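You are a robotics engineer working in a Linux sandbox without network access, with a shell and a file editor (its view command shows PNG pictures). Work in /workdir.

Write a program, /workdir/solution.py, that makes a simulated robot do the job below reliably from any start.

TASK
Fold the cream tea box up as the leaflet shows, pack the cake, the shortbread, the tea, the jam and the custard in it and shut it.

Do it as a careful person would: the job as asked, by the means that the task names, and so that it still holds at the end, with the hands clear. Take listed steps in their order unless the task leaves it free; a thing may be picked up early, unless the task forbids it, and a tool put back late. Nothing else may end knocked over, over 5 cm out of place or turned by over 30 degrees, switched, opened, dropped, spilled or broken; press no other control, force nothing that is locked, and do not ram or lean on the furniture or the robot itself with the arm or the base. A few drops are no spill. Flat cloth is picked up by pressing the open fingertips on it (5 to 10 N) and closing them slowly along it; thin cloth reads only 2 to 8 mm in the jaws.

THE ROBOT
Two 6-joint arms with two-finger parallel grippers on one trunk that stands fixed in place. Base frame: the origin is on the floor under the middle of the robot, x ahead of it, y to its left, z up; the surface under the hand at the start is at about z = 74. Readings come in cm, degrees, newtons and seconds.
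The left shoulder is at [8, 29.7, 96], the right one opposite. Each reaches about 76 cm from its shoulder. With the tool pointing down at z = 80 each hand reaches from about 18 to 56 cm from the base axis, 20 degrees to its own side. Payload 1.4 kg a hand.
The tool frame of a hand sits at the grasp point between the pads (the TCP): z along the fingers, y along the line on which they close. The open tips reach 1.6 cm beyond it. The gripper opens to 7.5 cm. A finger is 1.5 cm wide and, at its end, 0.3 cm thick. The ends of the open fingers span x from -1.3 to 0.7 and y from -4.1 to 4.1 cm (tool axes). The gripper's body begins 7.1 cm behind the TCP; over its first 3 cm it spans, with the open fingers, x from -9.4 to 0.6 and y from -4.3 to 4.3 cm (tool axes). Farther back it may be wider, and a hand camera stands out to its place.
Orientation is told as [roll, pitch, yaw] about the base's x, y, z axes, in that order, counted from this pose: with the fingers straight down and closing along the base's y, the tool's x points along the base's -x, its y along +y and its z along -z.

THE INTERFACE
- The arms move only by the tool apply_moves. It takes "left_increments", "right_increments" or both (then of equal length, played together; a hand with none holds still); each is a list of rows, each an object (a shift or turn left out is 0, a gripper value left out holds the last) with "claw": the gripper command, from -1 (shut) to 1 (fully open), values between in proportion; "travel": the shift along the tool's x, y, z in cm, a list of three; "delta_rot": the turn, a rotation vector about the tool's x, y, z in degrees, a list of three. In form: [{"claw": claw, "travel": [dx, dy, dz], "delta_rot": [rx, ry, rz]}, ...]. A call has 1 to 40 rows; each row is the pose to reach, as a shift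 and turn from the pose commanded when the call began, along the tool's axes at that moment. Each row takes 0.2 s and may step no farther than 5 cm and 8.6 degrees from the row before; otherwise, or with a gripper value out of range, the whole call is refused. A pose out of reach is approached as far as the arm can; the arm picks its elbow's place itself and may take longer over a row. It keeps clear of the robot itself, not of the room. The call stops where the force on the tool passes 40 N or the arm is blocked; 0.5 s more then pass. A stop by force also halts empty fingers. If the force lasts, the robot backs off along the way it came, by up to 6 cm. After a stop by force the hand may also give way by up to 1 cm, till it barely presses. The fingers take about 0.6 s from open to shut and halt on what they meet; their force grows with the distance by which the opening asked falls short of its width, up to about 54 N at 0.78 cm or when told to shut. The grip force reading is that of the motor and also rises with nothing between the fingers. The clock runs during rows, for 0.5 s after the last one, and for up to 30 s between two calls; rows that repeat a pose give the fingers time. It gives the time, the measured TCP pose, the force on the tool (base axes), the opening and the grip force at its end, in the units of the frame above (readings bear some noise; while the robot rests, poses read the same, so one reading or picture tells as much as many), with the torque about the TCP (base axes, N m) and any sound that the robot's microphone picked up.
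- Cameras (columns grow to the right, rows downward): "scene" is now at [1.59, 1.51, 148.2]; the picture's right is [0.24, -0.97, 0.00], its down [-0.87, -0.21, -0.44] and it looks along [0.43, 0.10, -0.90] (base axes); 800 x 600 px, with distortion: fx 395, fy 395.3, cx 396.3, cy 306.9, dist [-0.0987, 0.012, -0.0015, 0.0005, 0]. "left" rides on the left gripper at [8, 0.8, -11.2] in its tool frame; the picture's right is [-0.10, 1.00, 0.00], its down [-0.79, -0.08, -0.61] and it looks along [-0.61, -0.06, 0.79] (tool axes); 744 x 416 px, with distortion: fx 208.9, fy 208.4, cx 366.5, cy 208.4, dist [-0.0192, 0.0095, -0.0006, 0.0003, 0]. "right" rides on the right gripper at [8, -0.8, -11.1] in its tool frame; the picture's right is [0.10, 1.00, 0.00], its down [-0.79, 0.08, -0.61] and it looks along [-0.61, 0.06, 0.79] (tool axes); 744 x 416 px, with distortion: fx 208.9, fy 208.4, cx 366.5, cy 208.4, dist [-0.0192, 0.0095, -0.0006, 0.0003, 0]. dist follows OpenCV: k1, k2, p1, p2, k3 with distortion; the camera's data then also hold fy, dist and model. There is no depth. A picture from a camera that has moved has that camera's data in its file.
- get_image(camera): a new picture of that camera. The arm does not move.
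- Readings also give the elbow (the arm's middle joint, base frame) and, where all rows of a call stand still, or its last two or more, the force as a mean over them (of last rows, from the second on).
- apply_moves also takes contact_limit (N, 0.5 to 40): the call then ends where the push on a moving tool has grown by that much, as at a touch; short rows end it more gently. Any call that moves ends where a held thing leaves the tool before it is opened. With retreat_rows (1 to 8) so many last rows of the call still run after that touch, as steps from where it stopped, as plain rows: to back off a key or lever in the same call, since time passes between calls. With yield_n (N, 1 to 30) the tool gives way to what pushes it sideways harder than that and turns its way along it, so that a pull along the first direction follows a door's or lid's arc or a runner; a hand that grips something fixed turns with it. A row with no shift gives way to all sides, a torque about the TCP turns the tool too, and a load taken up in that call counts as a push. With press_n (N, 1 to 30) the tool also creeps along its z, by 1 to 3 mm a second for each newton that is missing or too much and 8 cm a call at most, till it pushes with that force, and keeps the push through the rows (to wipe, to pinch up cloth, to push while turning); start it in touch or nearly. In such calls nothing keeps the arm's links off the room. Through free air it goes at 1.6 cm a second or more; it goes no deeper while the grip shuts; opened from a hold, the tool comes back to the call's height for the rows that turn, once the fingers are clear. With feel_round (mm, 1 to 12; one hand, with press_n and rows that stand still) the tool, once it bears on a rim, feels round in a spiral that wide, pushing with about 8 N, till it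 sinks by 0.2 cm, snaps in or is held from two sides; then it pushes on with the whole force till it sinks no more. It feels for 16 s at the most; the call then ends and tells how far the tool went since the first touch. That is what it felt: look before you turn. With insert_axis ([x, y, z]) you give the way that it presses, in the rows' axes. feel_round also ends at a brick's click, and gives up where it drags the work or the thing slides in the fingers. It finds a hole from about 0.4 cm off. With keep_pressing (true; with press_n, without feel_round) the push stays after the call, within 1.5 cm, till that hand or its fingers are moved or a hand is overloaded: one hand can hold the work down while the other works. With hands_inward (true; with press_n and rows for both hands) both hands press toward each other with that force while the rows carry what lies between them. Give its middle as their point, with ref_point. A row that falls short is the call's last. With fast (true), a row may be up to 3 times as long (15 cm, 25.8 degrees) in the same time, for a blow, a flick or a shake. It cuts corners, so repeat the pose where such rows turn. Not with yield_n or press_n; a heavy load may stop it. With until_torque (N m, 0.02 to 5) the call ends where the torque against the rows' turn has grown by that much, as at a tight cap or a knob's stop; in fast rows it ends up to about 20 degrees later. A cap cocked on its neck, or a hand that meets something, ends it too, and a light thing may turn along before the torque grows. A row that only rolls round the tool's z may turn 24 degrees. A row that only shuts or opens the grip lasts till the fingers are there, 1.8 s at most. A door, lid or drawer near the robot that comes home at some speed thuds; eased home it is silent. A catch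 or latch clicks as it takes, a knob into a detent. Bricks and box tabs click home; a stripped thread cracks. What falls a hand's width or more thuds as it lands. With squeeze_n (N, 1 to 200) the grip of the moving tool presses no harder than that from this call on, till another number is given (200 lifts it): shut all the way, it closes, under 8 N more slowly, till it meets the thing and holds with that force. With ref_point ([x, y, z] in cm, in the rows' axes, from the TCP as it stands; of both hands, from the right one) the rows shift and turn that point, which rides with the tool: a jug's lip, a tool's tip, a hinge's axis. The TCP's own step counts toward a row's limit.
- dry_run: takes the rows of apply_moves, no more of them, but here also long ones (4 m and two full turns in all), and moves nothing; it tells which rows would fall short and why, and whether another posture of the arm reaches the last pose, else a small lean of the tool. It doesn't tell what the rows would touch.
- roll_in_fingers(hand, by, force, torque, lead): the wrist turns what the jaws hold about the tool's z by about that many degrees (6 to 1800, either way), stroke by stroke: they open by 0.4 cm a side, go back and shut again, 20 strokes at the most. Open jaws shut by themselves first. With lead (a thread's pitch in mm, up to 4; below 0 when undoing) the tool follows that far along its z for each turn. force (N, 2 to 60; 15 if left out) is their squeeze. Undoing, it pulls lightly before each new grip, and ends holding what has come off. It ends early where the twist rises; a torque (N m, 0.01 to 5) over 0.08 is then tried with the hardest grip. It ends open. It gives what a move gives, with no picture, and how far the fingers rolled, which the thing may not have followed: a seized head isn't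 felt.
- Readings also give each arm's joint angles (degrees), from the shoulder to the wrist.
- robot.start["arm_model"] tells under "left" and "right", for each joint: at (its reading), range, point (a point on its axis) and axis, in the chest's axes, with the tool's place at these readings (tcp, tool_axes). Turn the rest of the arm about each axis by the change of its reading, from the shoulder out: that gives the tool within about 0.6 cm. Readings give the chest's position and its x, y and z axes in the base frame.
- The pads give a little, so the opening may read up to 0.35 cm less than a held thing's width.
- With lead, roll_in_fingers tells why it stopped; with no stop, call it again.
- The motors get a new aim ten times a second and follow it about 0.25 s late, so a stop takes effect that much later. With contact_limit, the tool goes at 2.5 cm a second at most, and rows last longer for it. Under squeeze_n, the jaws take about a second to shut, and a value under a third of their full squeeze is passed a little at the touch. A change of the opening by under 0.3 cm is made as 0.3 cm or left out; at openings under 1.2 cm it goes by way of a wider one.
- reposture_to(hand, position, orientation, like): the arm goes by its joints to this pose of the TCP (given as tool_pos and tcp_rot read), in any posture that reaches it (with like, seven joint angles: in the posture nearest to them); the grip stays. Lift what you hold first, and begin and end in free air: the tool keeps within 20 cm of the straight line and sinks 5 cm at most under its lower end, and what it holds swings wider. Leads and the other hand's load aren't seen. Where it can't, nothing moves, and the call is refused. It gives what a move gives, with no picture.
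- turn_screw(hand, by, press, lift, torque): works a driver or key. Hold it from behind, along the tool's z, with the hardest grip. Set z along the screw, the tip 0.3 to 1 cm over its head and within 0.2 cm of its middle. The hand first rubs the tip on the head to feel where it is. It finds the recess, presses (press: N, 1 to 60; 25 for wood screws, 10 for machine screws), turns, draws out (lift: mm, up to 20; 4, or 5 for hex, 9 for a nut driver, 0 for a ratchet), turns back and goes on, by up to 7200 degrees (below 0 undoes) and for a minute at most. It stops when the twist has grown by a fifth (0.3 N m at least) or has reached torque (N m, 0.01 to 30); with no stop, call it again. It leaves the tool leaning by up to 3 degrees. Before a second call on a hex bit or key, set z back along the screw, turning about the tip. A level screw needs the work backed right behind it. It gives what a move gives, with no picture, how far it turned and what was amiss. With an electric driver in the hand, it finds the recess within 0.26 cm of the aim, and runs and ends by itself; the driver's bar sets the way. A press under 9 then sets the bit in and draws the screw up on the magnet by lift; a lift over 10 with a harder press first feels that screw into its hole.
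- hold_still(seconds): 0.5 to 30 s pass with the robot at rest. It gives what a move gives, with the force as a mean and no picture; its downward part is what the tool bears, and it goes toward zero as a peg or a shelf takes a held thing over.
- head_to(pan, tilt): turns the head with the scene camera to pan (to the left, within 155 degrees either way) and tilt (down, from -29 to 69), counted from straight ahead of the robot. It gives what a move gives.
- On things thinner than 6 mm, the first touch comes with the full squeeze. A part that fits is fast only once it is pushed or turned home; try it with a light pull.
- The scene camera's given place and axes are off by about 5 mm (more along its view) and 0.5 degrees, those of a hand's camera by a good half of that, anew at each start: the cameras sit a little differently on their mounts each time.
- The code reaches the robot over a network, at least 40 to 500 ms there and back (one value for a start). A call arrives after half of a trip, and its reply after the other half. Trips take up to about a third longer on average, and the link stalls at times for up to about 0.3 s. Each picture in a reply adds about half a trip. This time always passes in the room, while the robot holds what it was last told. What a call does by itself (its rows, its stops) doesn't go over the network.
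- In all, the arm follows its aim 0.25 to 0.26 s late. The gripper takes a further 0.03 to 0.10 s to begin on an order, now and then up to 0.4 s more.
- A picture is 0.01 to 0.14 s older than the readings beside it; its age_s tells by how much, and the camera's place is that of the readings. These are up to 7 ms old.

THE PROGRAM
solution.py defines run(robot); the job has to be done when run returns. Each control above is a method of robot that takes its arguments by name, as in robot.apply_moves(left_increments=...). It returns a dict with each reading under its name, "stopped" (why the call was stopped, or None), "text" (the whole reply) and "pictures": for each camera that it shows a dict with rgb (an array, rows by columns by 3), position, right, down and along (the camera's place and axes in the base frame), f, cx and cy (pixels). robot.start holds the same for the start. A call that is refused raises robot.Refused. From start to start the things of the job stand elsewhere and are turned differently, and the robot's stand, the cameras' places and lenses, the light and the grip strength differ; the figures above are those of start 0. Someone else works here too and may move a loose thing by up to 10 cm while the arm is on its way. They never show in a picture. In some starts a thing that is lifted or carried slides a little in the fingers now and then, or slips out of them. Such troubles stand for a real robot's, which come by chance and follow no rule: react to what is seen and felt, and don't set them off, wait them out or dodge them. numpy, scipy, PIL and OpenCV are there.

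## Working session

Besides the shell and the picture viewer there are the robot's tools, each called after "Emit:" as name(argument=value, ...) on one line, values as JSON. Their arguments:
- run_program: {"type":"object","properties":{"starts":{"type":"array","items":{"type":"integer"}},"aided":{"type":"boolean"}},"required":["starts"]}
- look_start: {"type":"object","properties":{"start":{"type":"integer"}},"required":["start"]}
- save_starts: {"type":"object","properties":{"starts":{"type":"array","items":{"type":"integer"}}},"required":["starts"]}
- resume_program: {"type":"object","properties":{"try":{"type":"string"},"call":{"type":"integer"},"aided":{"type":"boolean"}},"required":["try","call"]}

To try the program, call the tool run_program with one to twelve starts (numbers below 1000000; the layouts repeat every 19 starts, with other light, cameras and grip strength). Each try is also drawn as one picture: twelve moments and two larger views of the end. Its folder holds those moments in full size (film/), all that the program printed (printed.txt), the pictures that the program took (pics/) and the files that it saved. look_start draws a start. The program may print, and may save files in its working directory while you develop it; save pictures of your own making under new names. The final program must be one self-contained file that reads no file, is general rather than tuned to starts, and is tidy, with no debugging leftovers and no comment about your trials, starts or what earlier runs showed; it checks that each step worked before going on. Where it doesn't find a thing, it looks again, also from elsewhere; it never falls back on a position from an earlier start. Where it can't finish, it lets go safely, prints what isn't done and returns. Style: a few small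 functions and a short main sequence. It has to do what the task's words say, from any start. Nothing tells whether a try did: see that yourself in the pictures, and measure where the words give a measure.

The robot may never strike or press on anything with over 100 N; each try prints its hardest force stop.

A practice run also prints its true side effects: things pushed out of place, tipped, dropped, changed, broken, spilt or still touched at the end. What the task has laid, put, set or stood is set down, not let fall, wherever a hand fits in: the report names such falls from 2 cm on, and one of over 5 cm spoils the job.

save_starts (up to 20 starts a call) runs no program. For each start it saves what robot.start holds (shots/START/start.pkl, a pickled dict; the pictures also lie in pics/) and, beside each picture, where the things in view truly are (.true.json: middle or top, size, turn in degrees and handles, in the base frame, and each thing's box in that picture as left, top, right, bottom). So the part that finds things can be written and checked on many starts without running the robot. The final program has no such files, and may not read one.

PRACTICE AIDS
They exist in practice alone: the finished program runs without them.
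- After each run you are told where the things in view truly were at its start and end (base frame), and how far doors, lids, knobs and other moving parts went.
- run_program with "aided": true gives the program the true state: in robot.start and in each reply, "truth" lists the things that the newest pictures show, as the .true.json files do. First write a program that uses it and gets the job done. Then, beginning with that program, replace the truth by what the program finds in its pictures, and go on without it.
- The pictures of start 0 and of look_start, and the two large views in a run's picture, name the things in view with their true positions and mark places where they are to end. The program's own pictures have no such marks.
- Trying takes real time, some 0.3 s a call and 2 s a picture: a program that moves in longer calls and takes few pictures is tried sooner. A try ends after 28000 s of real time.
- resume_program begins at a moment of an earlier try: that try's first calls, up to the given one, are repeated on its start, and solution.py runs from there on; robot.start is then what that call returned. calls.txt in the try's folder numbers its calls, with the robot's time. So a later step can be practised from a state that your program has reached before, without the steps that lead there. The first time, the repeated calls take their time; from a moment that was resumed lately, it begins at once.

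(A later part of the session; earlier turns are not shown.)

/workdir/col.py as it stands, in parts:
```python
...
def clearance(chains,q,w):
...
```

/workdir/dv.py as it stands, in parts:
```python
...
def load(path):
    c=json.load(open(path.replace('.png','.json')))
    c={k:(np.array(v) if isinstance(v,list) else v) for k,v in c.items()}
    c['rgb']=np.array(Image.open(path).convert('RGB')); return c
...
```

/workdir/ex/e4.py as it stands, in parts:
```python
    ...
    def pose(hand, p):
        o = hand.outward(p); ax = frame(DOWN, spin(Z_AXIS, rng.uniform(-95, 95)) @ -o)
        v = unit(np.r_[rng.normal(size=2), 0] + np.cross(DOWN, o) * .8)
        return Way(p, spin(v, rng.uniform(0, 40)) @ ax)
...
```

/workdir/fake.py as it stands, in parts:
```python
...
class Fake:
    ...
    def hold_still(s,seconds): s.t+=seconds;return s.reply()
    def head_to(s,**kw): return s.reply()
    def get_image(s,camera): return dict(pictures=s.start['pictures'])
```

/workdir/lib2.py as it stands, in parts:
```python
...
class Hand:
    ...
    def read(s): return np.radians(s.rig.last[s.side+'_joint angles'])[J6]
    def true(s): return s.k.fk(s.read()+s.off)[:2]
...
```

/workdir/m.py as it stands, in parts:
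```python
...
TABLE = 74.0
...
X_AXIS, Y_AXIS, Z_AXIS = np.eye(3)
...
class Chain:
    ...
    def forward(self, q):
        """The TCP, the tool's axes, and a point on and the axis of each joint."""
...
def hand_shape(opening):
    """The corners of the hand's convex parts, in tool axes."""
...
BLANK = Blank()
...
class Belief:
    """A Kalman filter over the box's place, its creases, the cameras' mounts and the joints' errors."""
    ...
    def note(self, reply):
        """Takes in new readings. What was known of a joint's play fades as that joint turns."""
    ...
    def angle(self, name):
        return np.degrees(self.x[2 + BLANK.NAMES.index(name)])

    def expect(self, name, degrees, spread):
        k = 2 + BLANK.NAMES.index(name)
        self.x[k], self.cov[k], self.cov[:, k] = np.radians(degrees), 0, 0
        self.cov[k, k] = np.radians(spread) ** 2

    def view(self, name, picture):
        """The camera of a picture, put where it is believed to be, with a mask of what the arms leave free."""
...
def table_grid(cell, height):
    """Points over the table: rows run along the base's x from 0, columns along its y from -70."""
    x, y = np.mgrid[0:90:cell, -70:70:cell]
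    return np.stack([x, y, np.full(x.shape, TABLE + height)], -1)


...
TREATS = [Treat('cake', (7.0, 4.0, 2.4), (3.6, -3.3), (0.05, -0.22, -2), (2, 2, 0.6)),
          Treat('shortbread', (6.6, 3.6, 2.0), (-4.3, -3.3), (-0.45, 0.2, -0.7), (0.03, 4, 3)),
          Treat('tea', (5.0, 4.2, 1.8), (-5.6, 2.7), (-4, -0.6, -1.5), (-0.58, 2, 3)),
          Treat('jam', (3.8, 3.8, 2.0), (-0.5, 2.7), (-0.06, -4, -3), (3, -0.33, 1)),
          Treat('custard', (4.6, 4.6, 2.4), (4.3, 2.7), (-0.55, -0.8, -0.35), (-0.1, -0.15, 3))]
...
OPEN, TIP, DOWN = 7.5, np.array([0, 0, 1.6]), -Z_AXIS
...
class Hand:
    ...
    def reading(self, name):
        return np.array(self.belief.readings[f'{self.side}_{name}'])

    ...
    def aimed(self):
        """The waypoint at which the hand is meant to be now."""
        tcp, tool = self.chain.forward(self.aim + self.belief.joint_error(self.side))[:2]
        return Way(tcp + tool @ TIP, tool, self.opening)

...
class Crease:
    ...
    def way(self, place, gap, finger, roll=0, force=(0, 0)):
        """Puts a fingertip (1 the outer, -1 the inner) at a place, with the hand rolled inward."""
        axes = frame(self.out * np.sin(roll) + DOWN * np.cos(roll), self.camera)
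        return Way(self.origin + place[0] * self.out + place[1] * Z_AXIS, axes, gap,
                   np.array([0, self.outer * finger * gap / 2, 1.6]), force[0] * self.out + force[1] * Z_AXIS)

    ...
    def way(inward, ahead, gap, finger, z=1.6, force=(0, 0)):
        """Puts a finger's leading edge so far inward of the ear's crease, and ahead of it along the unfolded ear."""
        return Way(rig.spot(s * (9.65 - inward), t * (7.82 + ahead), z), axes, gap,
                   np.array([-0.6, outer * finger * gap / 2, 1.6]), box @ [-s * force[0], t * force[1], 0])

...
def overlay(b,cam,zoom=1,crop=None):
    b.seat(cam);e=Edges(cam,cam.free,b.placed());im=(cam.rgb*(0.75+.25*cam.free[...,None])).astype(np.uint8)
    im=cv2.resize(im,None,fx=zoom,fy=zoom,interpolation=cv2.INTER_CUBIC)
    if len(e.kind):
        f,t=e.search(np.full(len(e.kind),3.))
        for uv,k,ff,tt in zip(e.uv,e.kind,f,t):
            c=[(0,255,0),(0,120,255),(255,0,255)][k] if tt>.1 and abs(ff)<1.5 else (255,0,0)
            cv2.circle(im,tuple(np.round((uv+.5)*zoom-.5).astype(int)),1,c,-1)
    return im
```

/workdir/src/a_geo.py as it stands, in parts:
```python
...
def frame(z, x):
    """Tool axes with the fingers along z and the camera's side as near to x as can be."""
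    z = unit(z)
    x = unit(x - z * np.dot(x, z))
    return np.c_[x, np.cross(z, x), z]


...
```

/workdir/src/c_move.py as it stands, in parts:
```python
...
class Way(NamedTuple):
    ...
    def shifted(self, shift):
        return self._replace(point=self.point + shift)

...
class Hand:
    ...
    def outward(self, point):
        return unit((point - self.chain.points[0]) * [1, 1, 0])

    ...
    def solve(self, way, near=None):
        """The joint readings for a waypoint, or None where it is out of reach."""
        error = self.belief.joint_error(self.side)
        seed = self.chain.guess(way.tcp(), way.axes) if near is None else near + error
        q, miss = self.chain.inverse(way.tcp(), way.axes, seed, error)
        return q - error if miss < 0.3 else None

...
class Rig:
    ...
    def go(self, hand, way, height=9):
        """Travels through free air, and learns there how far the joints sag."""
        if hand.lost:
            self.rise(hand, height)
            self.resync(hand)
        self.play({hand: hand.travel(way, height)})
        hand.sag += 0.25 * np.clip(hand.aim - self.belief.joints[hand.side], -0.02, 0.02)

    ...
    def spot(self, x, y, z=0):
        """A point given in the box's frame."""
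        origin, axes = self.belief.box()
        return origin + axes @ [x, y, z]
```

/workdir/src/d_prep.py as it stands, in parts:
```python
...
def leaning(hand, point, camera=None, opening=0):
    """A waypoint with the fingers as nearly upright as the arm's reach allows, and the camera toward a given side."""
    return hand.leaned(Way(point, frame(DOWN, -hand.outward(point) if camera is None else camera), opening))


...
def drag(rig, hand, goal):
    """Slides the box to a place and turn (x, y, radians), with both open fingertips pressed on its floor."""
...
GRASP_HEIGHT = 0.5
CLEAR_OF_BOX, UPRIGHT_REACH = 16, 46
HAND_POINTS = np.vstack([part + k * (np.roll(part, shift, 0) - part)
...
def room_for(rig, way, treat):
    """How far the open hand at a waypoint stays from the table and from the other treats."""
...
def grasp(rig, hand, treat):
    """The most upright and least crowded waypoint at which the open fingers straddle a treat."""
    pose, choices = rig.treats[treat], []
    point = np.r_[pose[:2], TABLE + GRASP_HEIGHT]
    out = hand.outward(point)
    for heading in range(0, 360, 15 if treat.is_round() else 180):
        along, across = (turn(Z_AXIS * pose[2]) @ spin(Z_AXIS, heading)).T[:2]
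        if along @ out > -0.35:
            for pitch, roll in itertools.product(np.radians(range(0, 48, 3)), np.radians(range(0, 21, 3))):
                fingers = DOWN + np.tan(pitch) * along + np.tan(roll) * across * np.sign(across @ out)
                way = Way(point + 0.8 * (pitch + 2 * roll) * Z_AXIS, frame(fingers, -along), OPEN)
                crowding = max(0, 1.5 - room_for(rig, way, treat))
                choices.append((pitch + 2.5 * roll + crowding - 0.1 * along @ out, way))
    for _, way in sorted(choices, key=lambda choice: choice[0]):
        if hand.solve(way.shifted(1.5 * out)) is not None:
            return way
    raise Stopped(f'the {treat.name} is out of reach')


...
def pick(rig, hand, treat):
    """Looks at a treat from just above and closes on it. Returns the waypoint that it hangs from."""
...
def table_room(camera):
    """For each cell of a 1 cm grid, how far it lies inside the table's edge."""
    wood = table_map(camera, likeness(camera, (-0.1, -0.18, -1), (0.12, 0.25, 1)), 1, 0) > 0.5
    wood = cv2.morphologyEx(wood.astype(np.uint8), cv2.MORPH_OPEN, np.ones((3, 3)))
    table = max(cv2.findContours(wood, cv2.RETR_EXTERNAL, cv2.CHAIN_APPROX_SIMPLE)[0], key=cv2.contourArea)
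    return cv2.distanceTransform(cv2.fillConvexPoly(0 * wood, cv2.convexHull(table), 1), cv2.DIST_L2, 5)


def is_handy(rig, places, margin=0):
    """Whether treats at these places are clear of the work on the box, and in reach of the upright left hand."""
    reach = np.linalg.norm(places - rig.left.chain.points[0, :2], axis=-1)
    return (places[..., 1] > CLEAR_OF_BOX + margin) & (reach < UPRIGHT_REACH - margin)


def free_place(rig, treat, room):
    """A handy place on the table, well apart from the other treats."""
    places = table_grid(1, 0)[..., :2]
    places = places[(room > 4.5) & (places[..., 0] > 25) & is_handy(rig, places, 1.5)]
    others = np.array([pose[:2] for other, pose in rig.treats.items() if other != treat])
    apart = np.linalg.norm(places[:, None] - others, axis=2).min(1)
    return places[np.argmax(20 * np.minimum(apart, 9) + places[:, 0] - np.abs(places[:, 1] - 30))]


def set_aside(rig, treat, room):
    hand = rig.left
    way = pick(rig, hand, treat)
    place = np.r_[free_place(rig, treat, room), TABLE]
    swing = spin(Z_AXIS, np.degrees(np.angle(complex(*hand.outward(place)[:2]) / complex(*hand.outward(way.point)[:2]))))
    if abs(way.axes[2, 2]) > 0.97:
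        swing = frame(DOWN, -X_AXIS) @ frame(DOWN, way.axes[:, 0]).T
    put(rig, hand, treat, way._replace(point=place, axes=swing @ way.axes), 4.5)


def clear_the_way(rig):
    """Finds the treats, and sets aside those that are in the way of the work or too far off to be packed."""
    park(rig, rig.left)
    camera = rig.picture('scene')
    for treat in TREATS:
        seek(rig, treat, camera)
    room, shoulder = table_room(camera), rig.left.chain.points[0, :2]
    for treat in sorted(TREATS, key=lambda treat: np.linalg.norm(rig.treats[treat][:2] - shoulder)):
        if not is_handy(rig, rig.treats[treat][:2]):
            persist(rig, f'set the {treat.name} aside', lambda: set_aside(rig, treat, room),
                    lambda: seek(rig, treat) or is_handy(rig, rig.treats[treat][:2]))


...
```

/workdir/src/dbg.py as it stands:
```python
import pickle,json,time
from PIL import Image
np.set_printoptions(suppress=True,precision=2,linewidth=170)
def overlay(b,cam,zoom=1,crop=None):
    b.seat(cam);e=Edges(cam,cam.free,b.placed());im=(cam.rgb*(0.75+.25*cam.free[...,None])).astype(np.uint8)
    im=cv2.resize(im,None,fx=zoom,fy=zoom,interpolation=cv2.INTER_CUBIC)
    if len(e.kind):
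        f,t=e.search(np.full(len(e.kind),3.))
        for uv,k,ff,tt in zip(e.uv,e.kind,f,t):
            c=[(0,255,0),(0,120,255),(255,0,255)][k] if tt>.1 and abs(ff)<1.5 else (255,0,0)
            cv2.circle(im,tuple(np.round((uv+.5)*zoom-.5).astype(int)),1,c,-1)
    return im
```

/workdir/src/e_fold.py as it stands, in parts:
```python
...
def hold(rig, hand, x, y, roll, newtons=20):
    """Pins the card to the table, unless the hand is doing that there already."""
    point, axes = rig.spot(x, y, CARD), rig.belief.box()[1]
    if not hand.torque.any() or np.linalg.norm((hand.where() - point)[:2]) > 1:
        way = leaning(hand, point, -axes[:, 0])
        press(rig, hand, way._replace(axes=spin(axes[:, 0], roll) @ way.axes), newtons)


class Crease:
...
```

```bash
cd /workdir; cat > src/dev.py <<'E'


# ---- development helpers
import pickle, base64, zlib, time, sys
np.set_printoptions(suppress=True, precision=1, linewidth=250)
TRUTH, CALLS, LAST, DEV = {}, [0], {}, dict(depth=0, index=0, cheat=False, stop=999, first=0, quiet=False, t0=time.time())
def log(*a, show=False):
    text = re.sub(r'\[ ', '[', re.sub(r' +', ' ', ' '.join(map(str, a)))).replace(' ]', ']')
    if not DEV['quiet']: open('moves.log', 'a').write(text + '\n')
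    if show: open('steps.log', 'a').write(text + '\n')
_print = print
def print(*a, **k):
    _print(*a, **k)
    if 'live' in DEV: log('>>', *a, show=True)
class Spy:
    def __init__(s, robot, calls=0):
        s.r, s.start = robot, robot.start; CALLS[0] = calls; s.eat(robot.start)
    def eat(s, r):
        for t in r.get('truth', []) or []: TRUTH[t['name'].replace('cream tea box ', '')] = {**t, 'call': CALLS[0]}
    def __getattr__(s, name):
        f = getattr(s.r, name)
        if not callable(f) or name == 'Refused': return f
        def g(**kw):
            r = f(**kw); CALLS[0] += 1; s.eat(r)
            if name not in ('get_image', 'dry_run'):
                ex = [l for l in r['text'].split('\n') if l and not l.startswith(('left_', 'right_', 'chest', 'head', 'clock', 'left joints allow', 'right joints allow', 'stops so far'))]
                if ex: log('   !!', CALLS[0], where(), *[e.replace('; the commanded pose is now the measured one', '').replace(', approached as far as the arm can', '').replace(' (the readings are from after the stop)', '') for e in ex], show=True)
            return r
        return g
def where():
    f = sys._getframe()
    while f and (f.f_code.co_filename != where.__code__.co_filename or f.f_lineno >= log.__code__.co_firstlineno or f.f_code.co_name in ('play', 'move', 'trace', 'settle', 'reach', 'go', 'rise', 'wait', 'note', 'press', '<lambda>', 'resync')): f = f.f_back
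    return f'{f.f_code.co_name}+{f.f_lineno - f.f_code.co_firstlineno}' if f else '?'
TN = {'front': 'front wall', 'top': 'wall top', 'inner': 'inner wall', 'back': 'back wall', 'flap': 'lid flap', 'left wing': 'left lid wing', 'right wing': 'right lid wing'}
def tget(name): return TRUTH.get(TN.get(name, name)) or TRUTH.get(name)
def tang(name): return None if tget(name) is None else tget(name)['now']
def tpose():
    b = TRUTH['cream tea box']; return np.array([*b['centre'][:2], np.radians(b['yaw'] % 360 - 180)])
ab = lambda k: ''.join(w[0] for w in k.split()).upper() if ' ' in k else k
def changes():
    if 'cream tea box' not in TRUTH: return []
    box = TRUTH['cream tea box']; out = []
    if np.abs((tpose() - LAST.get('pose', 0)) * [1, 1, 10]).max() > .15: out += [str(tpose() * [1, 1, 57.3])]; LAST['pose'] = tpose()
    if box['tilt'] or box['centre'][2] > 74.35: out += [f"TILT {box['tilt']} z {box['centre'][2]}"]
    for n in BLANK.NAMES[1:]:
        if tang(n) is not None and abs(tang(n) - LAST.get(n, 0)) > 1.5: out += [f'{ab(n)}:{tang(n):.0f}']; LAST[n] = tang(n)
    for t in TREATS:
        if t.name in TRUTH:
            c = np.array(TRUTH[t.name]['centre'])
            if np.abs(c - LAST.get(t.name, 0)).max() > .3: out += [t.name[:3], c, f"tilt{TRUTH[t.name]['tilt']}" if TRUTH[t.name]['tilt'] else '']; LAST[t.name] = c
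    return out
def compare(rig, names=()):
    b = rig.belief
    if 'cream tea box' not in TRUTH: return [b.x[:3] * [1, 1, 57.3]] + [f'{ab(n)}:{b.angle(n):.0f}' for n in names]
    stale = lambda n: '?' if tget(n)['call'] < CALLS[0] - 1 else ''
    return [tpose() * [1, 1, 57.3], 'err', (b.x[:3] - tpose()) * [1, 1, 57.3]] + [f'{ab(n)}:{tang(n):.0f}{stale(n)}/{b.angle(n):.0f}' for n in BLANK.NAMES[1:] if tang(n) is not None and (n in names or abs(tang(n) - b.angle(n)) > 7)]
def tips(rig, hand, tag=''):
    o, B = rig.belief.box(); w = float(hand.reading('opening')); a = hand.aimed()
    log(CALLS[0], tag, hand.side[0], 'aim', (a.point - o) @ B, 'tips', *[(hand.where([0, k * w / 2, 1.6]) - o) @ B for k in ((1, -1) if w > .5 else (0,))], 'F', (hand.reading('wrist_force') @ B).round(), 'w', w, hand.reading('gripper_force'), '|', *changes())
def frozen(rig):
    rig.belief.readings = {k: v for k, v in rig.belief.readings.items() if k not in ('pictures', 'text', 'truth')}
    robot, rig.robot = rig.robot, None
    def plain(o):
        if isinstance(o, (Rig, Hand, Belief, Chain)): return ('obj', type(o).__name__, id(o), {k: plain(v) for k, v in o.__dict__.items()})
        if isinstance(o, Treat): return ('treat', o.name)
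        if isinstance(o, dict): return {plain(k): plain(v) for k, v in o.items()}
        if isinstance(o, tuple) and hasattr(o, '_fields'): return ('nt', type(o).__name__, [plain(v) for v in o])
        if isinstance(o, tuple): return tuple(map(plain, o))
        return o
    d = pickle.dumps((plain(rig), CALLS[0], TRUTH)); rig.robot = robot; return d
def thaw(data):
    seen = {}
    def rich(o):
        tag = o[0] if isinstance(o, tuple) and o and isinstance(o[0], str) else ''
        if tag == 'obj':
            if o[2] not in seen:
                seen[o[2]] = x = object.__new__(globals()[o[1]]); x.__dict__.update({k: rich(v) for k, v in o[3].items()})
            return seen[o[2]]
        if tag == 'treat': return next(t for t in TREATS if t.name == o[1])
        if tag == 'nt': return globals()[o[1]](*[rich(v) for v in o[2]])
        if isinstance(o, dict): return {rich(k): rich(v) for k, v in o.items()}
        if isinstance(o, tuple): return tuple(map(rich, o))
        return o
    p, calls, truth = pickle.loads(data); return rich(p), calls, truth
def begin(robot):
    DEV.update(live=1, depth=0, index=0, first=0)
    if 'SAVED' not in globals() or robot.start['clock'] < .1: return _Rig(Spy(robot))
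    DEV['first'], data = SAVED[min(SAVED, key=lambda c: abs(c - robot.start['clock']))]
    rig, calls, truth = thaw(zlib.decompress(base64.b64decode(data))); TRUTH.update(truth); rig.robot = Spy(robot, calls)
    return rig
_Rig, _picture, _move, _look, _run = Rig, Rig.picture, Rig.move, look, run
def picture(rig, name):
    pic = rig.note(rig.robot.get_image(camera=name))['pictures'][name]
    open(f'shot_{CALLS[0]:04d}_{name}.pkl', 'wb').write(pickle.dumps((name, {**pic, 'rgb': cv2.imencode('.png', pic['rgb'])[1]}, frozen(rig))))
    return rig.belief.view(name, pic)
def move(rig, hand, *a, **k):
    try: _move(rig, hand, *a, **k)
    finally: tips(rig, hand, where())
Rig.picture, Rig.move = picture, move
def load_shot(f):
    name, pic, fr = pickle.load(open(f, 'rb')); pic['rgb'] = cv2.imdecode(pic['rgb'], 1); rig, calls, truth = thaw(fr)
    TRUTH.clear(); TRUTH.update(truth); CALLS[0] = calls; return rig, name, pic
def look(rig, hand, names=(), guesses=()):
    before = frozen(rig); first = CALLS[0]; r = _look(rig, hand, names, guesses); b = rig.belief
    pickle.dump((first, CALLS[0], hand.side, names, list(guesses), before), open(f'look_{CALLS[0]:04d}.pkl', 'wb'))
    log('  look', CALLS[0], *[f'{v:.2g}' for v in np.atleast_1d(r)], *compare(rig, names), show=True)
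    if DEV['cheat']:
        for n in BLANK.NAMES[1:]:
            if tang(n) is not None and tget(n)['call'] >= CALLS[0] - 1 and abs(tang(n) - b.angle(n)) > 5: b.expect(n, tang(n), 2)
    return r
class Enough(Exception): pass
def stage(f):
    def g(rig, *a, **k):
        if DEV['depth'] == 0:
            DEV['index'] += 1; i = DEV['index']
            if i < DEV['first']: return 1
            open(f'mark_{i:02d}.pkl', 'wb').write(frozen(rig))
            if i >= DEV['stop']: raise Enough
        if DEV['depth'] == 0 and f.__name__ not in ('park', 'calibrate', 'feel', 'look') or f.__name__ == 'persist':
            log(f"#{DEV['index']}", a[0] if a and isinstance(a[0], str) else f.__name__, f"c{CALLS[0]} t{rig.belief.readings['clock']:.0f}", show=True)
        DEV['depth'] += 1
        try: return f(rig, *a, **k)
        finally: DEV['depth'] -= 1
    return g
for _n in ('find_box', 'calibrate', 'park', 'clear_the_way', 'slide_box', 'feel', 'look', 'persist'): globals()[_n] = stage(globals()[_n])
def run(robot):
    global Rig
    rig = begin(robot)
    class Given(_Rig):
        def __new__(cls, robot):
            global Rig
            Rig = _Rig; return rig
    Rig = Given
    try: _run(robot)
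    except Enough: pass
    log('end', CALLS[0], f"t{rig.belief.readings['clock']:.0f} real {time.time() - DEV['t0']:.0f} cpu {time.process_time():.0f}", *compare(rig), show=True)
E
cat > build.py <<'E'
"""build.py [key=value ...] [RUN:START:MARK ...] [EXP]: writes solution.py (and m.py); 'final' writes the clean one"""
import sys,glob,base64,zlib,pickle,os
core=''.join(open(f).read() for f in sorted(glob.glob('src/[a-z]_*.py')))
dev=open('src/dev.py').read()
open('m.py','w').write(core+dev+open('src/dbg.py').read())
if sys.argv[1:]==['final']: open('solution.py','w').write(core)
elif len(sys.argv)>1:
    out=core+dev;saved={}
    for a in sys.argv[1:]:
        if '=' in a: k,v=a.split('=');out+=f"DEV[{k!r}] = {v}\n"
        elif ':' in a:
            r,s,i=map(int,a.split(':'));d=f'runs/{r:03d}_start{s}';data=open(f'{d}/mark_{i:02d}.pkl','rb').read();p,call,_=pickle.loads(data)
            saved[p[3]['belief'][3]['readings']['clock']]=i,base64.b64encode(zlib.compress(data));print('resume',d[5:],'call',call)
        else: out+=open(f'ex/{a}.py').read()
    open('solution.py','w').write(out+(f"SAVED={saved!r}\n" if saved else ''))
E
sed -i 's/Edges(cam,cam.free,b.placed())/Edges(cam,b.placed(),np.ones(15,bool))/' src/dbg.py
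cat > t6.py <<'E'
"""t6.py START: the whole job on the kinematic stand-in, with clearances"""
from fake import *
from col import clearance,walls
import m,sys,glob,os
os.chdir('v');DEV['quiet']=True
n=int(sys.argv[1]);last=int(sys.argv[2]) if len(sys.argv)>2 else 999
s=pickle.load(open(f'../shots/{n}/start.pkl','rb'));f=Fake(s);DEV['stop']=last
T=json.load(open(f'../../workdir/truth/{n}.json'));RIG=[];worst={};LOW=[];PL={t:np.r_[T[t.name][:2],np.radians(T[t.name][2]+90*(t.name=='tea'))] for t in TREATS}
def hook(f):
    rig=RIG[0];q={h.side:f.q[h.side]-h.torque/h.STIFFNESS for h in(rig.left,rig.right)};k=(DEV['index'],m.where().split('+')[0]);f.n=getattr(f,'n',0)+1
    if f.n%2 and last>12: worst[k]=min(worst.get(k,(99,'')),clearance(f.ch,q,f.w))
    if DEV['index']>=13 and k[1] not in('pick','put'):
        t,R=f.ch['left'].forward(f.q['left'])[:2];P=np.vstack([p+j*(np.roll(p,sh,0)-p) for p in hand_shape(f.w['left']) for sh in(1,2,4) for j in(0,.33,.67)])@R.T+t;LOW.append(P[P[:,2]<TABLE+3.0])
f.hook=hook;b=m.begin
def begin(robot): RIG.append(b(robot));return RIG[0]
m.begin=begin;m.log=lambda *a,**k:0;Rig.picture=lambda r,n:n;Belief.fit=lambda *a:1;Belief.fit_fingertips=Belief.fit_touch=lambda *a:0
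m.find_blank=lambda c:(np.array([*T['box'][:2],np.radians(T['box'][2])]),1);m.find_treat=lambda c,t:PL[t].copy()
def room(c):
    g=table_grid(1,0);return np.minimum(g[...,0]-T['near'],T['left']-g[...,1])
m.table_room=room;m.holds=lambda *a:True
_put=m.put
def put(rig,hand,treat,way,h):
    g=m.grasp(rig,hand,treat);z=g.axes[:,2];r=_put(rig,hand,treat,way,h)
    if h<5 or abs(z[2])<.99: print(f'  {treat.name[:4]} {PL[treat][:2].round()}->{way.point[:2].round()} lean {np.degrees(np.arccos(-z[2])):.0f} roll {np.degrees(np.arcsin(g.axes[2,1])):.0f} room {m.room_for(rig,g,treat):.1f}',end=';')
    PL[treat]=np.r_[way.point[:2],np.arctan2(way.axes[1,0],way.axes[0,0])];return r
m.put=put
NEXT={'side':[20,83],'ear':[85],'top':[14],'flap':[17,51],'wing':[17,95],'back':[19]};count={}
def scan(b,cams,names,guesses):
    k=count[tuple(names)]=count.get(tuple(names),-1)+1
    if len(names)==1: b.expect(names[0],NEXT[names[0].split()[-1]][k],1)
    else:
        for nm,v in zip(names,[(50,35,14),(90,72,108),(90,90,90)][k] if len(names)==3 else (90,90)): b.expect(nm,v,1)
        RIG[0].clicks+=1
    return 1,1
Belief.scan=scan
t=time.time();m.run(f);print('\nstart',n,'robot s',round(f.t),'cpu',round(time.time()-t))
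if last>12:
    print(*[f'{k} {v}\n' for k,v in worst.items() if v[0]<2.5])
    P=np.vstack(LOW);print('max y of low hand by x:',{x:round(P[np.abs(P[:,0]-x)<=2.5,1].max(initial=-99),1) for x in range(20,60,5)})
E
mkdir -p truth; python3 - <<'E'
import json,glob,re,numpy as np
exec(open('/workdir/t5.py').read().split('for ')[0]) if 0 else 0
print(open('/workdir/t5.py').read())
E
```

```text
import json,glob,pickle,numpy as np
for n in range(19):
    T={}
    for f in glob.glob(f'shots/{n}/pics/*.true.json'):
        for t in json.load(open(f))['things']: T[t['name']]=t
    b=T['cream tea box'];s=pickle.load(open(f'shots/{n}/start.pkl','rb'))
    print(n,'box',b['centre'][:2],round(b['yaw']%360-180),'|',' '.join(f"{k[:4]}({T[k]['centre'][0]:.0f},{T[k]['centre'][1]:.0f})" for k in('cake','shortbread','tea','jam','custard') if k in T),'| other',[ (k,T[k].get('centre',[0,0])[:2]) for k in T if not k.startswith('cream tea box') and k not in('cake','shortbread','tea','jam','custard')], np.round(s['left_tool_pos']),np.round(s['right_tool_pos']))
```

```bash
cd /workdir; python3 build.py; python3 - <<'E'
from m import *
import glob
for n in range(19):
    T={}
    for f in glob.glob(f'shots/{n}/pics/*.true.json'):
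        for t in json.load(open(f))['things']: T[t['name']]=t
    b=T['cream tea box'];s=pickle.load(open(f'shots/{n}/start.pkl','rb'));c=Belief(s).view('scene',s['pictures']['scene']);room=table_room(c);g=table_grid(1,0)[room>0]
    o={k:[*T[k]['centre'][:2],T[k]['yaw']] for k in('cake','shortbread','tea','jam','custard')};o['box']=[*b['centre'][:2],b['yaw']%360-180];o['near']=g[:,0].min();o['left']=g[(g[:,0]>35)&(g[:,0]<50),1].max()
    json.dump(o,open(f'truth/{n}.json','w'));print(n,o['near'],o['left'],end=' | ')
E
sed -i "s/def head_to(s,\*\*kw): return s.reply()/def head_to(s,**kw): return s.reply()/" fake.py; time python3 t6.py 9
```

```text
0 20.0 55.0 | 1 0.0 69.0 | 2 21.0 40.0 | 3 21.0 34.0 | 4 20.0 49.0 | 5 0.0 64.0 | 6 21.0 44.0 | 7 0.0 69.0 | 8 22.0 44.0 | 9 19.0 49.0 | 10 25.0 33.0 | 11 20.0 34.0 | 12 21.0 40.0 | 13 0.0 69.0 | 14 20.0 49.0 | 15 7.0 25.0 | 16 20.0 50.0 | 17 20.0 37.0 | 18 21.0 44.0 |   shor [31. 14.]->[50. 26.] lean 0 roll 0 room 2.1;  jam [53. 17.]->[40. 30.] lean 0 roll 0 room 1.9;Gave up: could not slide the box into place. Not done: get ready, fold tray, crease lid, pack, shut

start 9 robot s 187 cpu 4
Traceback (most recent call last):
  File "/workdir/t6.py", line 39, in <module>
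    P=np.vstack(LOW);print('max y of low hand by x:',{x:round(P[np.abs(P[:,0]-x)<=2.5,1].max(initial=-99),1) for x in range(20,60,5)})
ValueError: need at least one array to concatenate

real	0m5.024s
user	0m5.073s
sys	0m0.086s
```

```bash
cd /workdir; python3 - <<'E'
import json
for n,(a,b) in {1:(20,36),5:(26,45),7:(28,48),13:(22,55),15:(20,50)}.items():
    o=json.load(open(f'truth/{n}.json'));o['near']=a;o['left']=b;json.dump(o,open(f'truth/{n}.json','w'))
s=open('t6.py').read()
s=s.replace("NEXT=","_drag=m.drag\ndef drag(rig,hand,goal): _drag(rig,hand,goal);rig.belief.x[:3]=goal\nm.drag=drag\nNEXT=")
open('t6.py','w').write(s)
E
time python3 t6.py 9
```

```text
  shor [31. 14.]->[50. 26.] lean 0 roll 0 room 2.1;  jam [53. 17.]->[40. 30.] lean 0 roll 0 room 1.9;The box is folded, packed and shut.

start 9 robot s 961 cpu 22
(14, '?') (np.float64(2.1), 'L.body-R.r1')
 (15, '?') (np.float64(-0.8), 'right.r1-beam')
 (25, '?') (np.float64(-5.0), 'L.j5-R.r2')
 (26, '?') (np.float64(-0.3), 'L.f2-R.r1')
 (27, '?') (np.float64(-0.3), 'L.r2-R.body')
 (28, '?') (np.float64(0.2), 'left-table')

max y of low hand by x: {20: np.float64(35.5), 25: np.float64(36.8), 30: np.float64(30.2), 35: np.float64(15.8), 40: np.float64(34.9), 45: np.float64(40.5), 50: np.float64(40.7), 55: np.float64(-99.0)}
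real	0m22.332s
user	0m21.961s
sys	0m0.108s
```

```bash
cd /workdir; sed -i 's/f.f_lineno >= log.__code__.co_firstlineno/f.f_lineno >= DEV_LINE/; s/^_print = print/_print, DEV_LINE = print, sys._getframe().f_lineno - 12/' src/dev.py; python3 build.py; sed -i "s/{k} {v}/{k} {v[0]} {v[1]}/; s/x:round(P\[np.abs(P\[:,0\]-x)<=2.5,1\].max(initial=-99),1)/x:round(float(P[np.abs(P[:,0]-x)<=2.5,1].max(initial=-99)),1)/; s/DEV\['index'\]>=13 and/DEV['index']>=12 and/" t6.py; python3 t6.py 9
```

```text
  shor [31. 14.]->[50. 26.] lean 0 roll 0 room 2.1;  jam [53. 17.]->[40. 30.] lean 0 roll 0 room 1.9;The box is folded, packed and shut.

start 9 robot s 961 cpu 23
(14, 'hold') 2.1 L.body-R.r1
 (15, 'hold') 2.2 L.body-R.r1
 (15, 'pry') -0.8 right.r1-beam
 (15, 'crease_over') 1.5 right.r1-beam
 (25, 'hold') -5.0 L.j5-R.r2
 (25, 'pry') -4.4 L.j5-R.r2
 (26, 'hold') -0.3 L.f2-R.r1
 (27, 'hold') -0.3 L.r2-R.body
 (27, 'pry') 0.2 right.r1-beam
 (27, 'crease_over') 2.4 right.r1-beam
 (28, 'hold') 0.2 left-table

max y of low hand by x: {20: -99.0, 25: 4.4, 30: 14.6, 35: 15.8, 40: 15.8, 45: 15.8, 50: 5.5, 55: -99.0}
```

```bash
cd /workdir; python3 - <<'E'
s=open('src/e_fold.py').read()
s=s.replace('''    if not hand.torque.any() or np.linalg.norm((hand.where() - point)[:2]) > 1:
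        way =''','''    if not hand.torque.any() or np.linalg.norm((hand.where() - point)[:2]) > 1:
        other, side = (rig.right, -1) if hand is rig.left else (rig.left, 1)
        if side * (other.where() - point)[1] < 20:
            rig.go(other, leaning(other, rig.spot(-2, y + 24 * side, 12), -X_AXIS, other.opening), 12)
        way =''')
open('src/e_fold.py','w').write(s)
s=open('src/d_prep.py').read()
s=s.replace("CLEAR_OF_BOX, UPRIGHT_REACH = 16, 46","CLEAR_OF_BOX, UPRIGHT_REACH = 18.5, 46")
open('src/d_prep.py','w').write(s)
E
python3 build.py; for n in $(seq 0 18); do python3 t6.py $n 6 | grep -v '^$' | sed 's/\. /,/g; s/\.\]/]/g; s/\[ */[/g; s/  */ /g; s/lean 0 roll 0 //g; s/ robot.*//' | tr '\n' ' '; echo; done
```

```text
 cust [21,15]->[50,30] room 2.1; shor [33,18]->[49,21] room 2.1; start 0 
 tea [22, 8]->[50,30] room 2.1; jam [32, 8]->[49,21] room 2.1; cust [42, 1]->[31,31] room 2.1; cake [52,-2]->[41,31] lean 21 roll 0 room 2.1; start 1 
 shor [27,10]->[50,30] room 2.1; cust [27,-1]->[41,30] room 2.1; jam [44, 3]->[49,21] room 2.1; tea [55, 6]->[32,30] lean 6 roll -6 room 1.8; start 2 
 jam [26,11]->[40,29] room 2.1; tea [32, 3]->[31,29] room 2.1; cake [43, 6]->[36,21] room 2.1;Stopped while trying to set the custard aside: the left hand cannot reach [26,21,78] Stopped while trying to set the custard aside: the left hand cannot reach [26,21,78] Stopped while trying to set the custard aside: the left hand cannot reach [26,21,78] Stopped while trying to set the custard aside: the left hand cannot reach [26,21,78] Stopped while trying to set the custard aside: the left hand cannot reach [26,21,78] Gave up: could not set the custard aside,Not done: get ready, fold tray, crease lid, pack, shut start 3 
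 tea [26,16]->[50,30] room 2.1; jam [38,18]->[40,27] room 2.1; start 4 
 shor [32, 4]->[50,30] room 2.1; cake [55, 7]->[41,30] lean 15 roll 0 room 2.1; cust [70, 7]->[49,39] lean 46 roll -18 room 0.7; start 5 
 jam [38,13]->[50,30] room 2.1; cust [51,12]->[41,30] lean 3 roll 3 room 1.5; shor [54, 6]->[49,39] lean 15 roll -0 room 2.1; cake [59,16]->[32,30] lean 6 roll 6 room 1.8; start 6 
 tea [34,15]->[43,30] lean 18 roll 0 room 1.5; jam [43,13]->[49,37] room 2.1; cake [52,27]->[50,24] room 2.1; shor [62,10]->[41,21] lean 36 roll -0 room 1.9; start 7 
 cust [35,14]->[49,23] room 1.8; tea [55,31]->[50,36] room 2.1; cake [54, 5]->[33,30] lean 18 roll 0 room 2.1; start 8 
 shor [31,14]->[50,26] room 2.1; jam [53,17]->[40,30] room 1.9; start 9 
 cust [38,12]->[50,28] room 1.8; jam [37, 3]->[41,28] room 2.1; tea [48, 7]->[32,28] lean 3 roll 0 room 1.7; cake [54,15]->[46,21] room 2.1; shor [63, 8]->[37,21] lean 34 roll -12 room 1.3; start 10 
 jam [40,17]->[50,29] room 2.1; cake [35, 7]->[41,29] room 2.1; tea [31,-3]->[46,21] room 2.1; cust [49, 2]->[32,29] room 2.1; shor [57, 3]->[37,21] lean 24 roll 0 room 2.0; start 11 
 jam [27,11]->[50,30] room 2.1; shor [48,17]->[41,30] room 1.9; cust [57, 2]->[49,21] lean 24 roll -0 room 2.0; start 12 
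 cake [55,13]->[39,32] lean 12 roll 0 room 2.1; shor [64,21]->[47,45] lean 30 roll -0 room 2.0; start 13 
 tea [26,16]->[49,21] room 2.1; cake [49,10]->[49,40] room 2.1; start 14 
 tea [53,18]->[50,30] room 2.1; jam [60,24]->[49,39] lean 15 roll -0 room 2.1; start 15 
 tea [22,13]->[50,30] room 2.1; jam [34,18]->[49,39] room 1.6; shor [38,11]->[41,33] room 2.1; cake [55,18]->[49,21] room 2.1; start 16 
 jam [27,14]->[37,30] room 2.0; cust [36,16]->[39,21] room 2.1; tea [26, 2]->[28,30] room 2.1; cake [56,10]->[30,21] lean 15 roll 0 room 2.1; start 17 
 cust [36,12]->[49,38] room 2.1; tea [48,10]->[38,31] lean 3 roll 3 room 1.3; cake [56,14]->[29,30] lean 12 roll 0 room 2.1; start 18 
```

```bash
cd /workdir; python3 - <<'E'
s=open('src/d_prep.py').read()
a,b=s.index('def free_place('),s.index('def clear_the_way(')
s=s[:a]+'''def set_aside(rig, treat, room):
    """Moves a treat to a handy place on the table, well apart from the others. A leaning hand needs a far one."""
    hand = rig.left
    way = pick(rig, hand, treat)
    places = table_grid(1, 0)
    places = places[(room > 4.5) & (places[..., 0] > 27) & is_handy(rig, places[..., :2], 1.5)]
    others = np.array([pose[:2] for other, pose in rig.treats.items() if other != treat])
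    apart = np.linalg.norm(places[:, None, :2] - others, axis=2).min(1)
    merit = 20 * np.minimum(apart, 9) + places[:, 0] * np.sign(way.axes[2, 2] + 0.95) - np.abs(places[:, 1] - 30)
    for place in places[np.argsort(-merit)]:
        swing = frame(DOWN, -hand.outward(place)) @ frame(DOWN, way.axes[:, 0]).T
        goal = way._replace(point=place, axes=swing @ way.axes)
        if all(hand.solve(goal.shifted(k * Z_AXIS)) is not None for k in (0, 5)):
            return put(rig, hand, treat, goal, 4.5)
    put(rig, hand, treat, way._replace(point=np.r_[rig.treats[treat][:2], TABLE]), 4.5)


'''+s[b:]
s=s.replace("range(0, 48, 3)","range(0, 52, 3)")
open('src/d_prep.py','w').write(s)
E
python3 build.py; for n in 3 5 10 11 17 1 6; do python3 t6.py $n 6 | grep -v '^$' | sed 's/\. /,/g; s/\.\]/]/g; s/\[ */[/g; s/  */ /g; s/lean 0 roll 0 //g; s/ robot.*//' | tr '\n' ' '; echo; done; python3 t6.py 10 | tail -12; python3 build.py cheat=1
```

```text
 jam [26,11]->[28,29] room 2.1; tea [32, 3]->[37,29] room 2.1; cake [43, 6]->[32,21] room 2.1; cust [58,-11]->[50,29] lean 45 roll 0 room 1.7; start 3 
 shor [32, 4]->[31,30] room 2.1; cake [55, 7]->[31,21] lean 15 roll 0 room 2.1; cust [70, 7]->[50,30] lean 48 roll -0 room 1.4; start 5 
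 cust [38,12]->[30,28] room 1.8; jam [37, 3]->[39,28] room 2.1; tea [48, 7]->[48,28] lean 3 roll 0 room 1.7; cake [54,15]->[34,21] room 2.1; shor [63, 8]->[44,21] lean 34 roll -12 room 1.3; start 10 
 jam [40,17]->[28,29] room 2.1; cake [35, 7]->[37,29] room 2.1; tea [31,-3]->[32,21] room 2.1; cust [49, 2]->[46,29] room 2.1; shor [57, 3]->[42,21] lean 24 roll 0 room 2.0; start 11 
 jam [27,14]->[28,30] room 2.0; cust [36,16]->[28,21] room 2.1; tea [26, 2]->[37,30] room 2.1; cake [56,10]->[37,21] lean 15 roll 0 room 2.1; start 17 
 tea [22, 8]->[28,30] room 2.1; jam [32, 8]->[28,21] room 2.1; cust [42, 1]->[43,31] room 2.1; cake [52,-2]->[50,25] lean 21 roll 0 room 2.1; start 1 
 jam [38,13]->[28,30] room 2.1; cust [51,12]->[28,21] lean 3 roll 3 room 1.5; shor [54, 6]->[37,30] lean 15 roll -0 room 2.1; cake [59,16]->[28,39] lean 6 roll 6 room 1.8; start 6 
  cust [38. 12.]->[30. 28.] lean 0 roll 0 room 1.8;  jam [37.  3.]->[39. 28.] lean 0 roll 0 room 2.1;  tea [48.  7.]->[48. 28.] lean 3 roll 0 room 1.7;  cake [54. 15.]->[34. 21.] lean 0 roll 0 room 2.1;  shor [63.  8.]->[44. 21.] lean 34 roll -12 room 1.3;  shor [44. 21.]->[33. -4.] lean 9 roll 9 room 0.9;The box is folded, packed and shut.

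start 10 robot s 1100 cpu 26
(15, 'pry') -0.9 right.r1-beam
 (15, 'crease_over') 1.5 right.r1-beam
 (26, 'hold') 2.3 left-table
 (27, 'hold') 2.3 left-table
 (27, 'pry') 0.1 right.r1-beam
 (27, 'crease_over') 2.1 right.r1-beam

max y of low hand by x: {20: 1.7, 25: 4.5, 30: 14.7, 35: 14.9, 40: 15.6, 45: 15.6, 50: 5.5, 55: -99.0}
```

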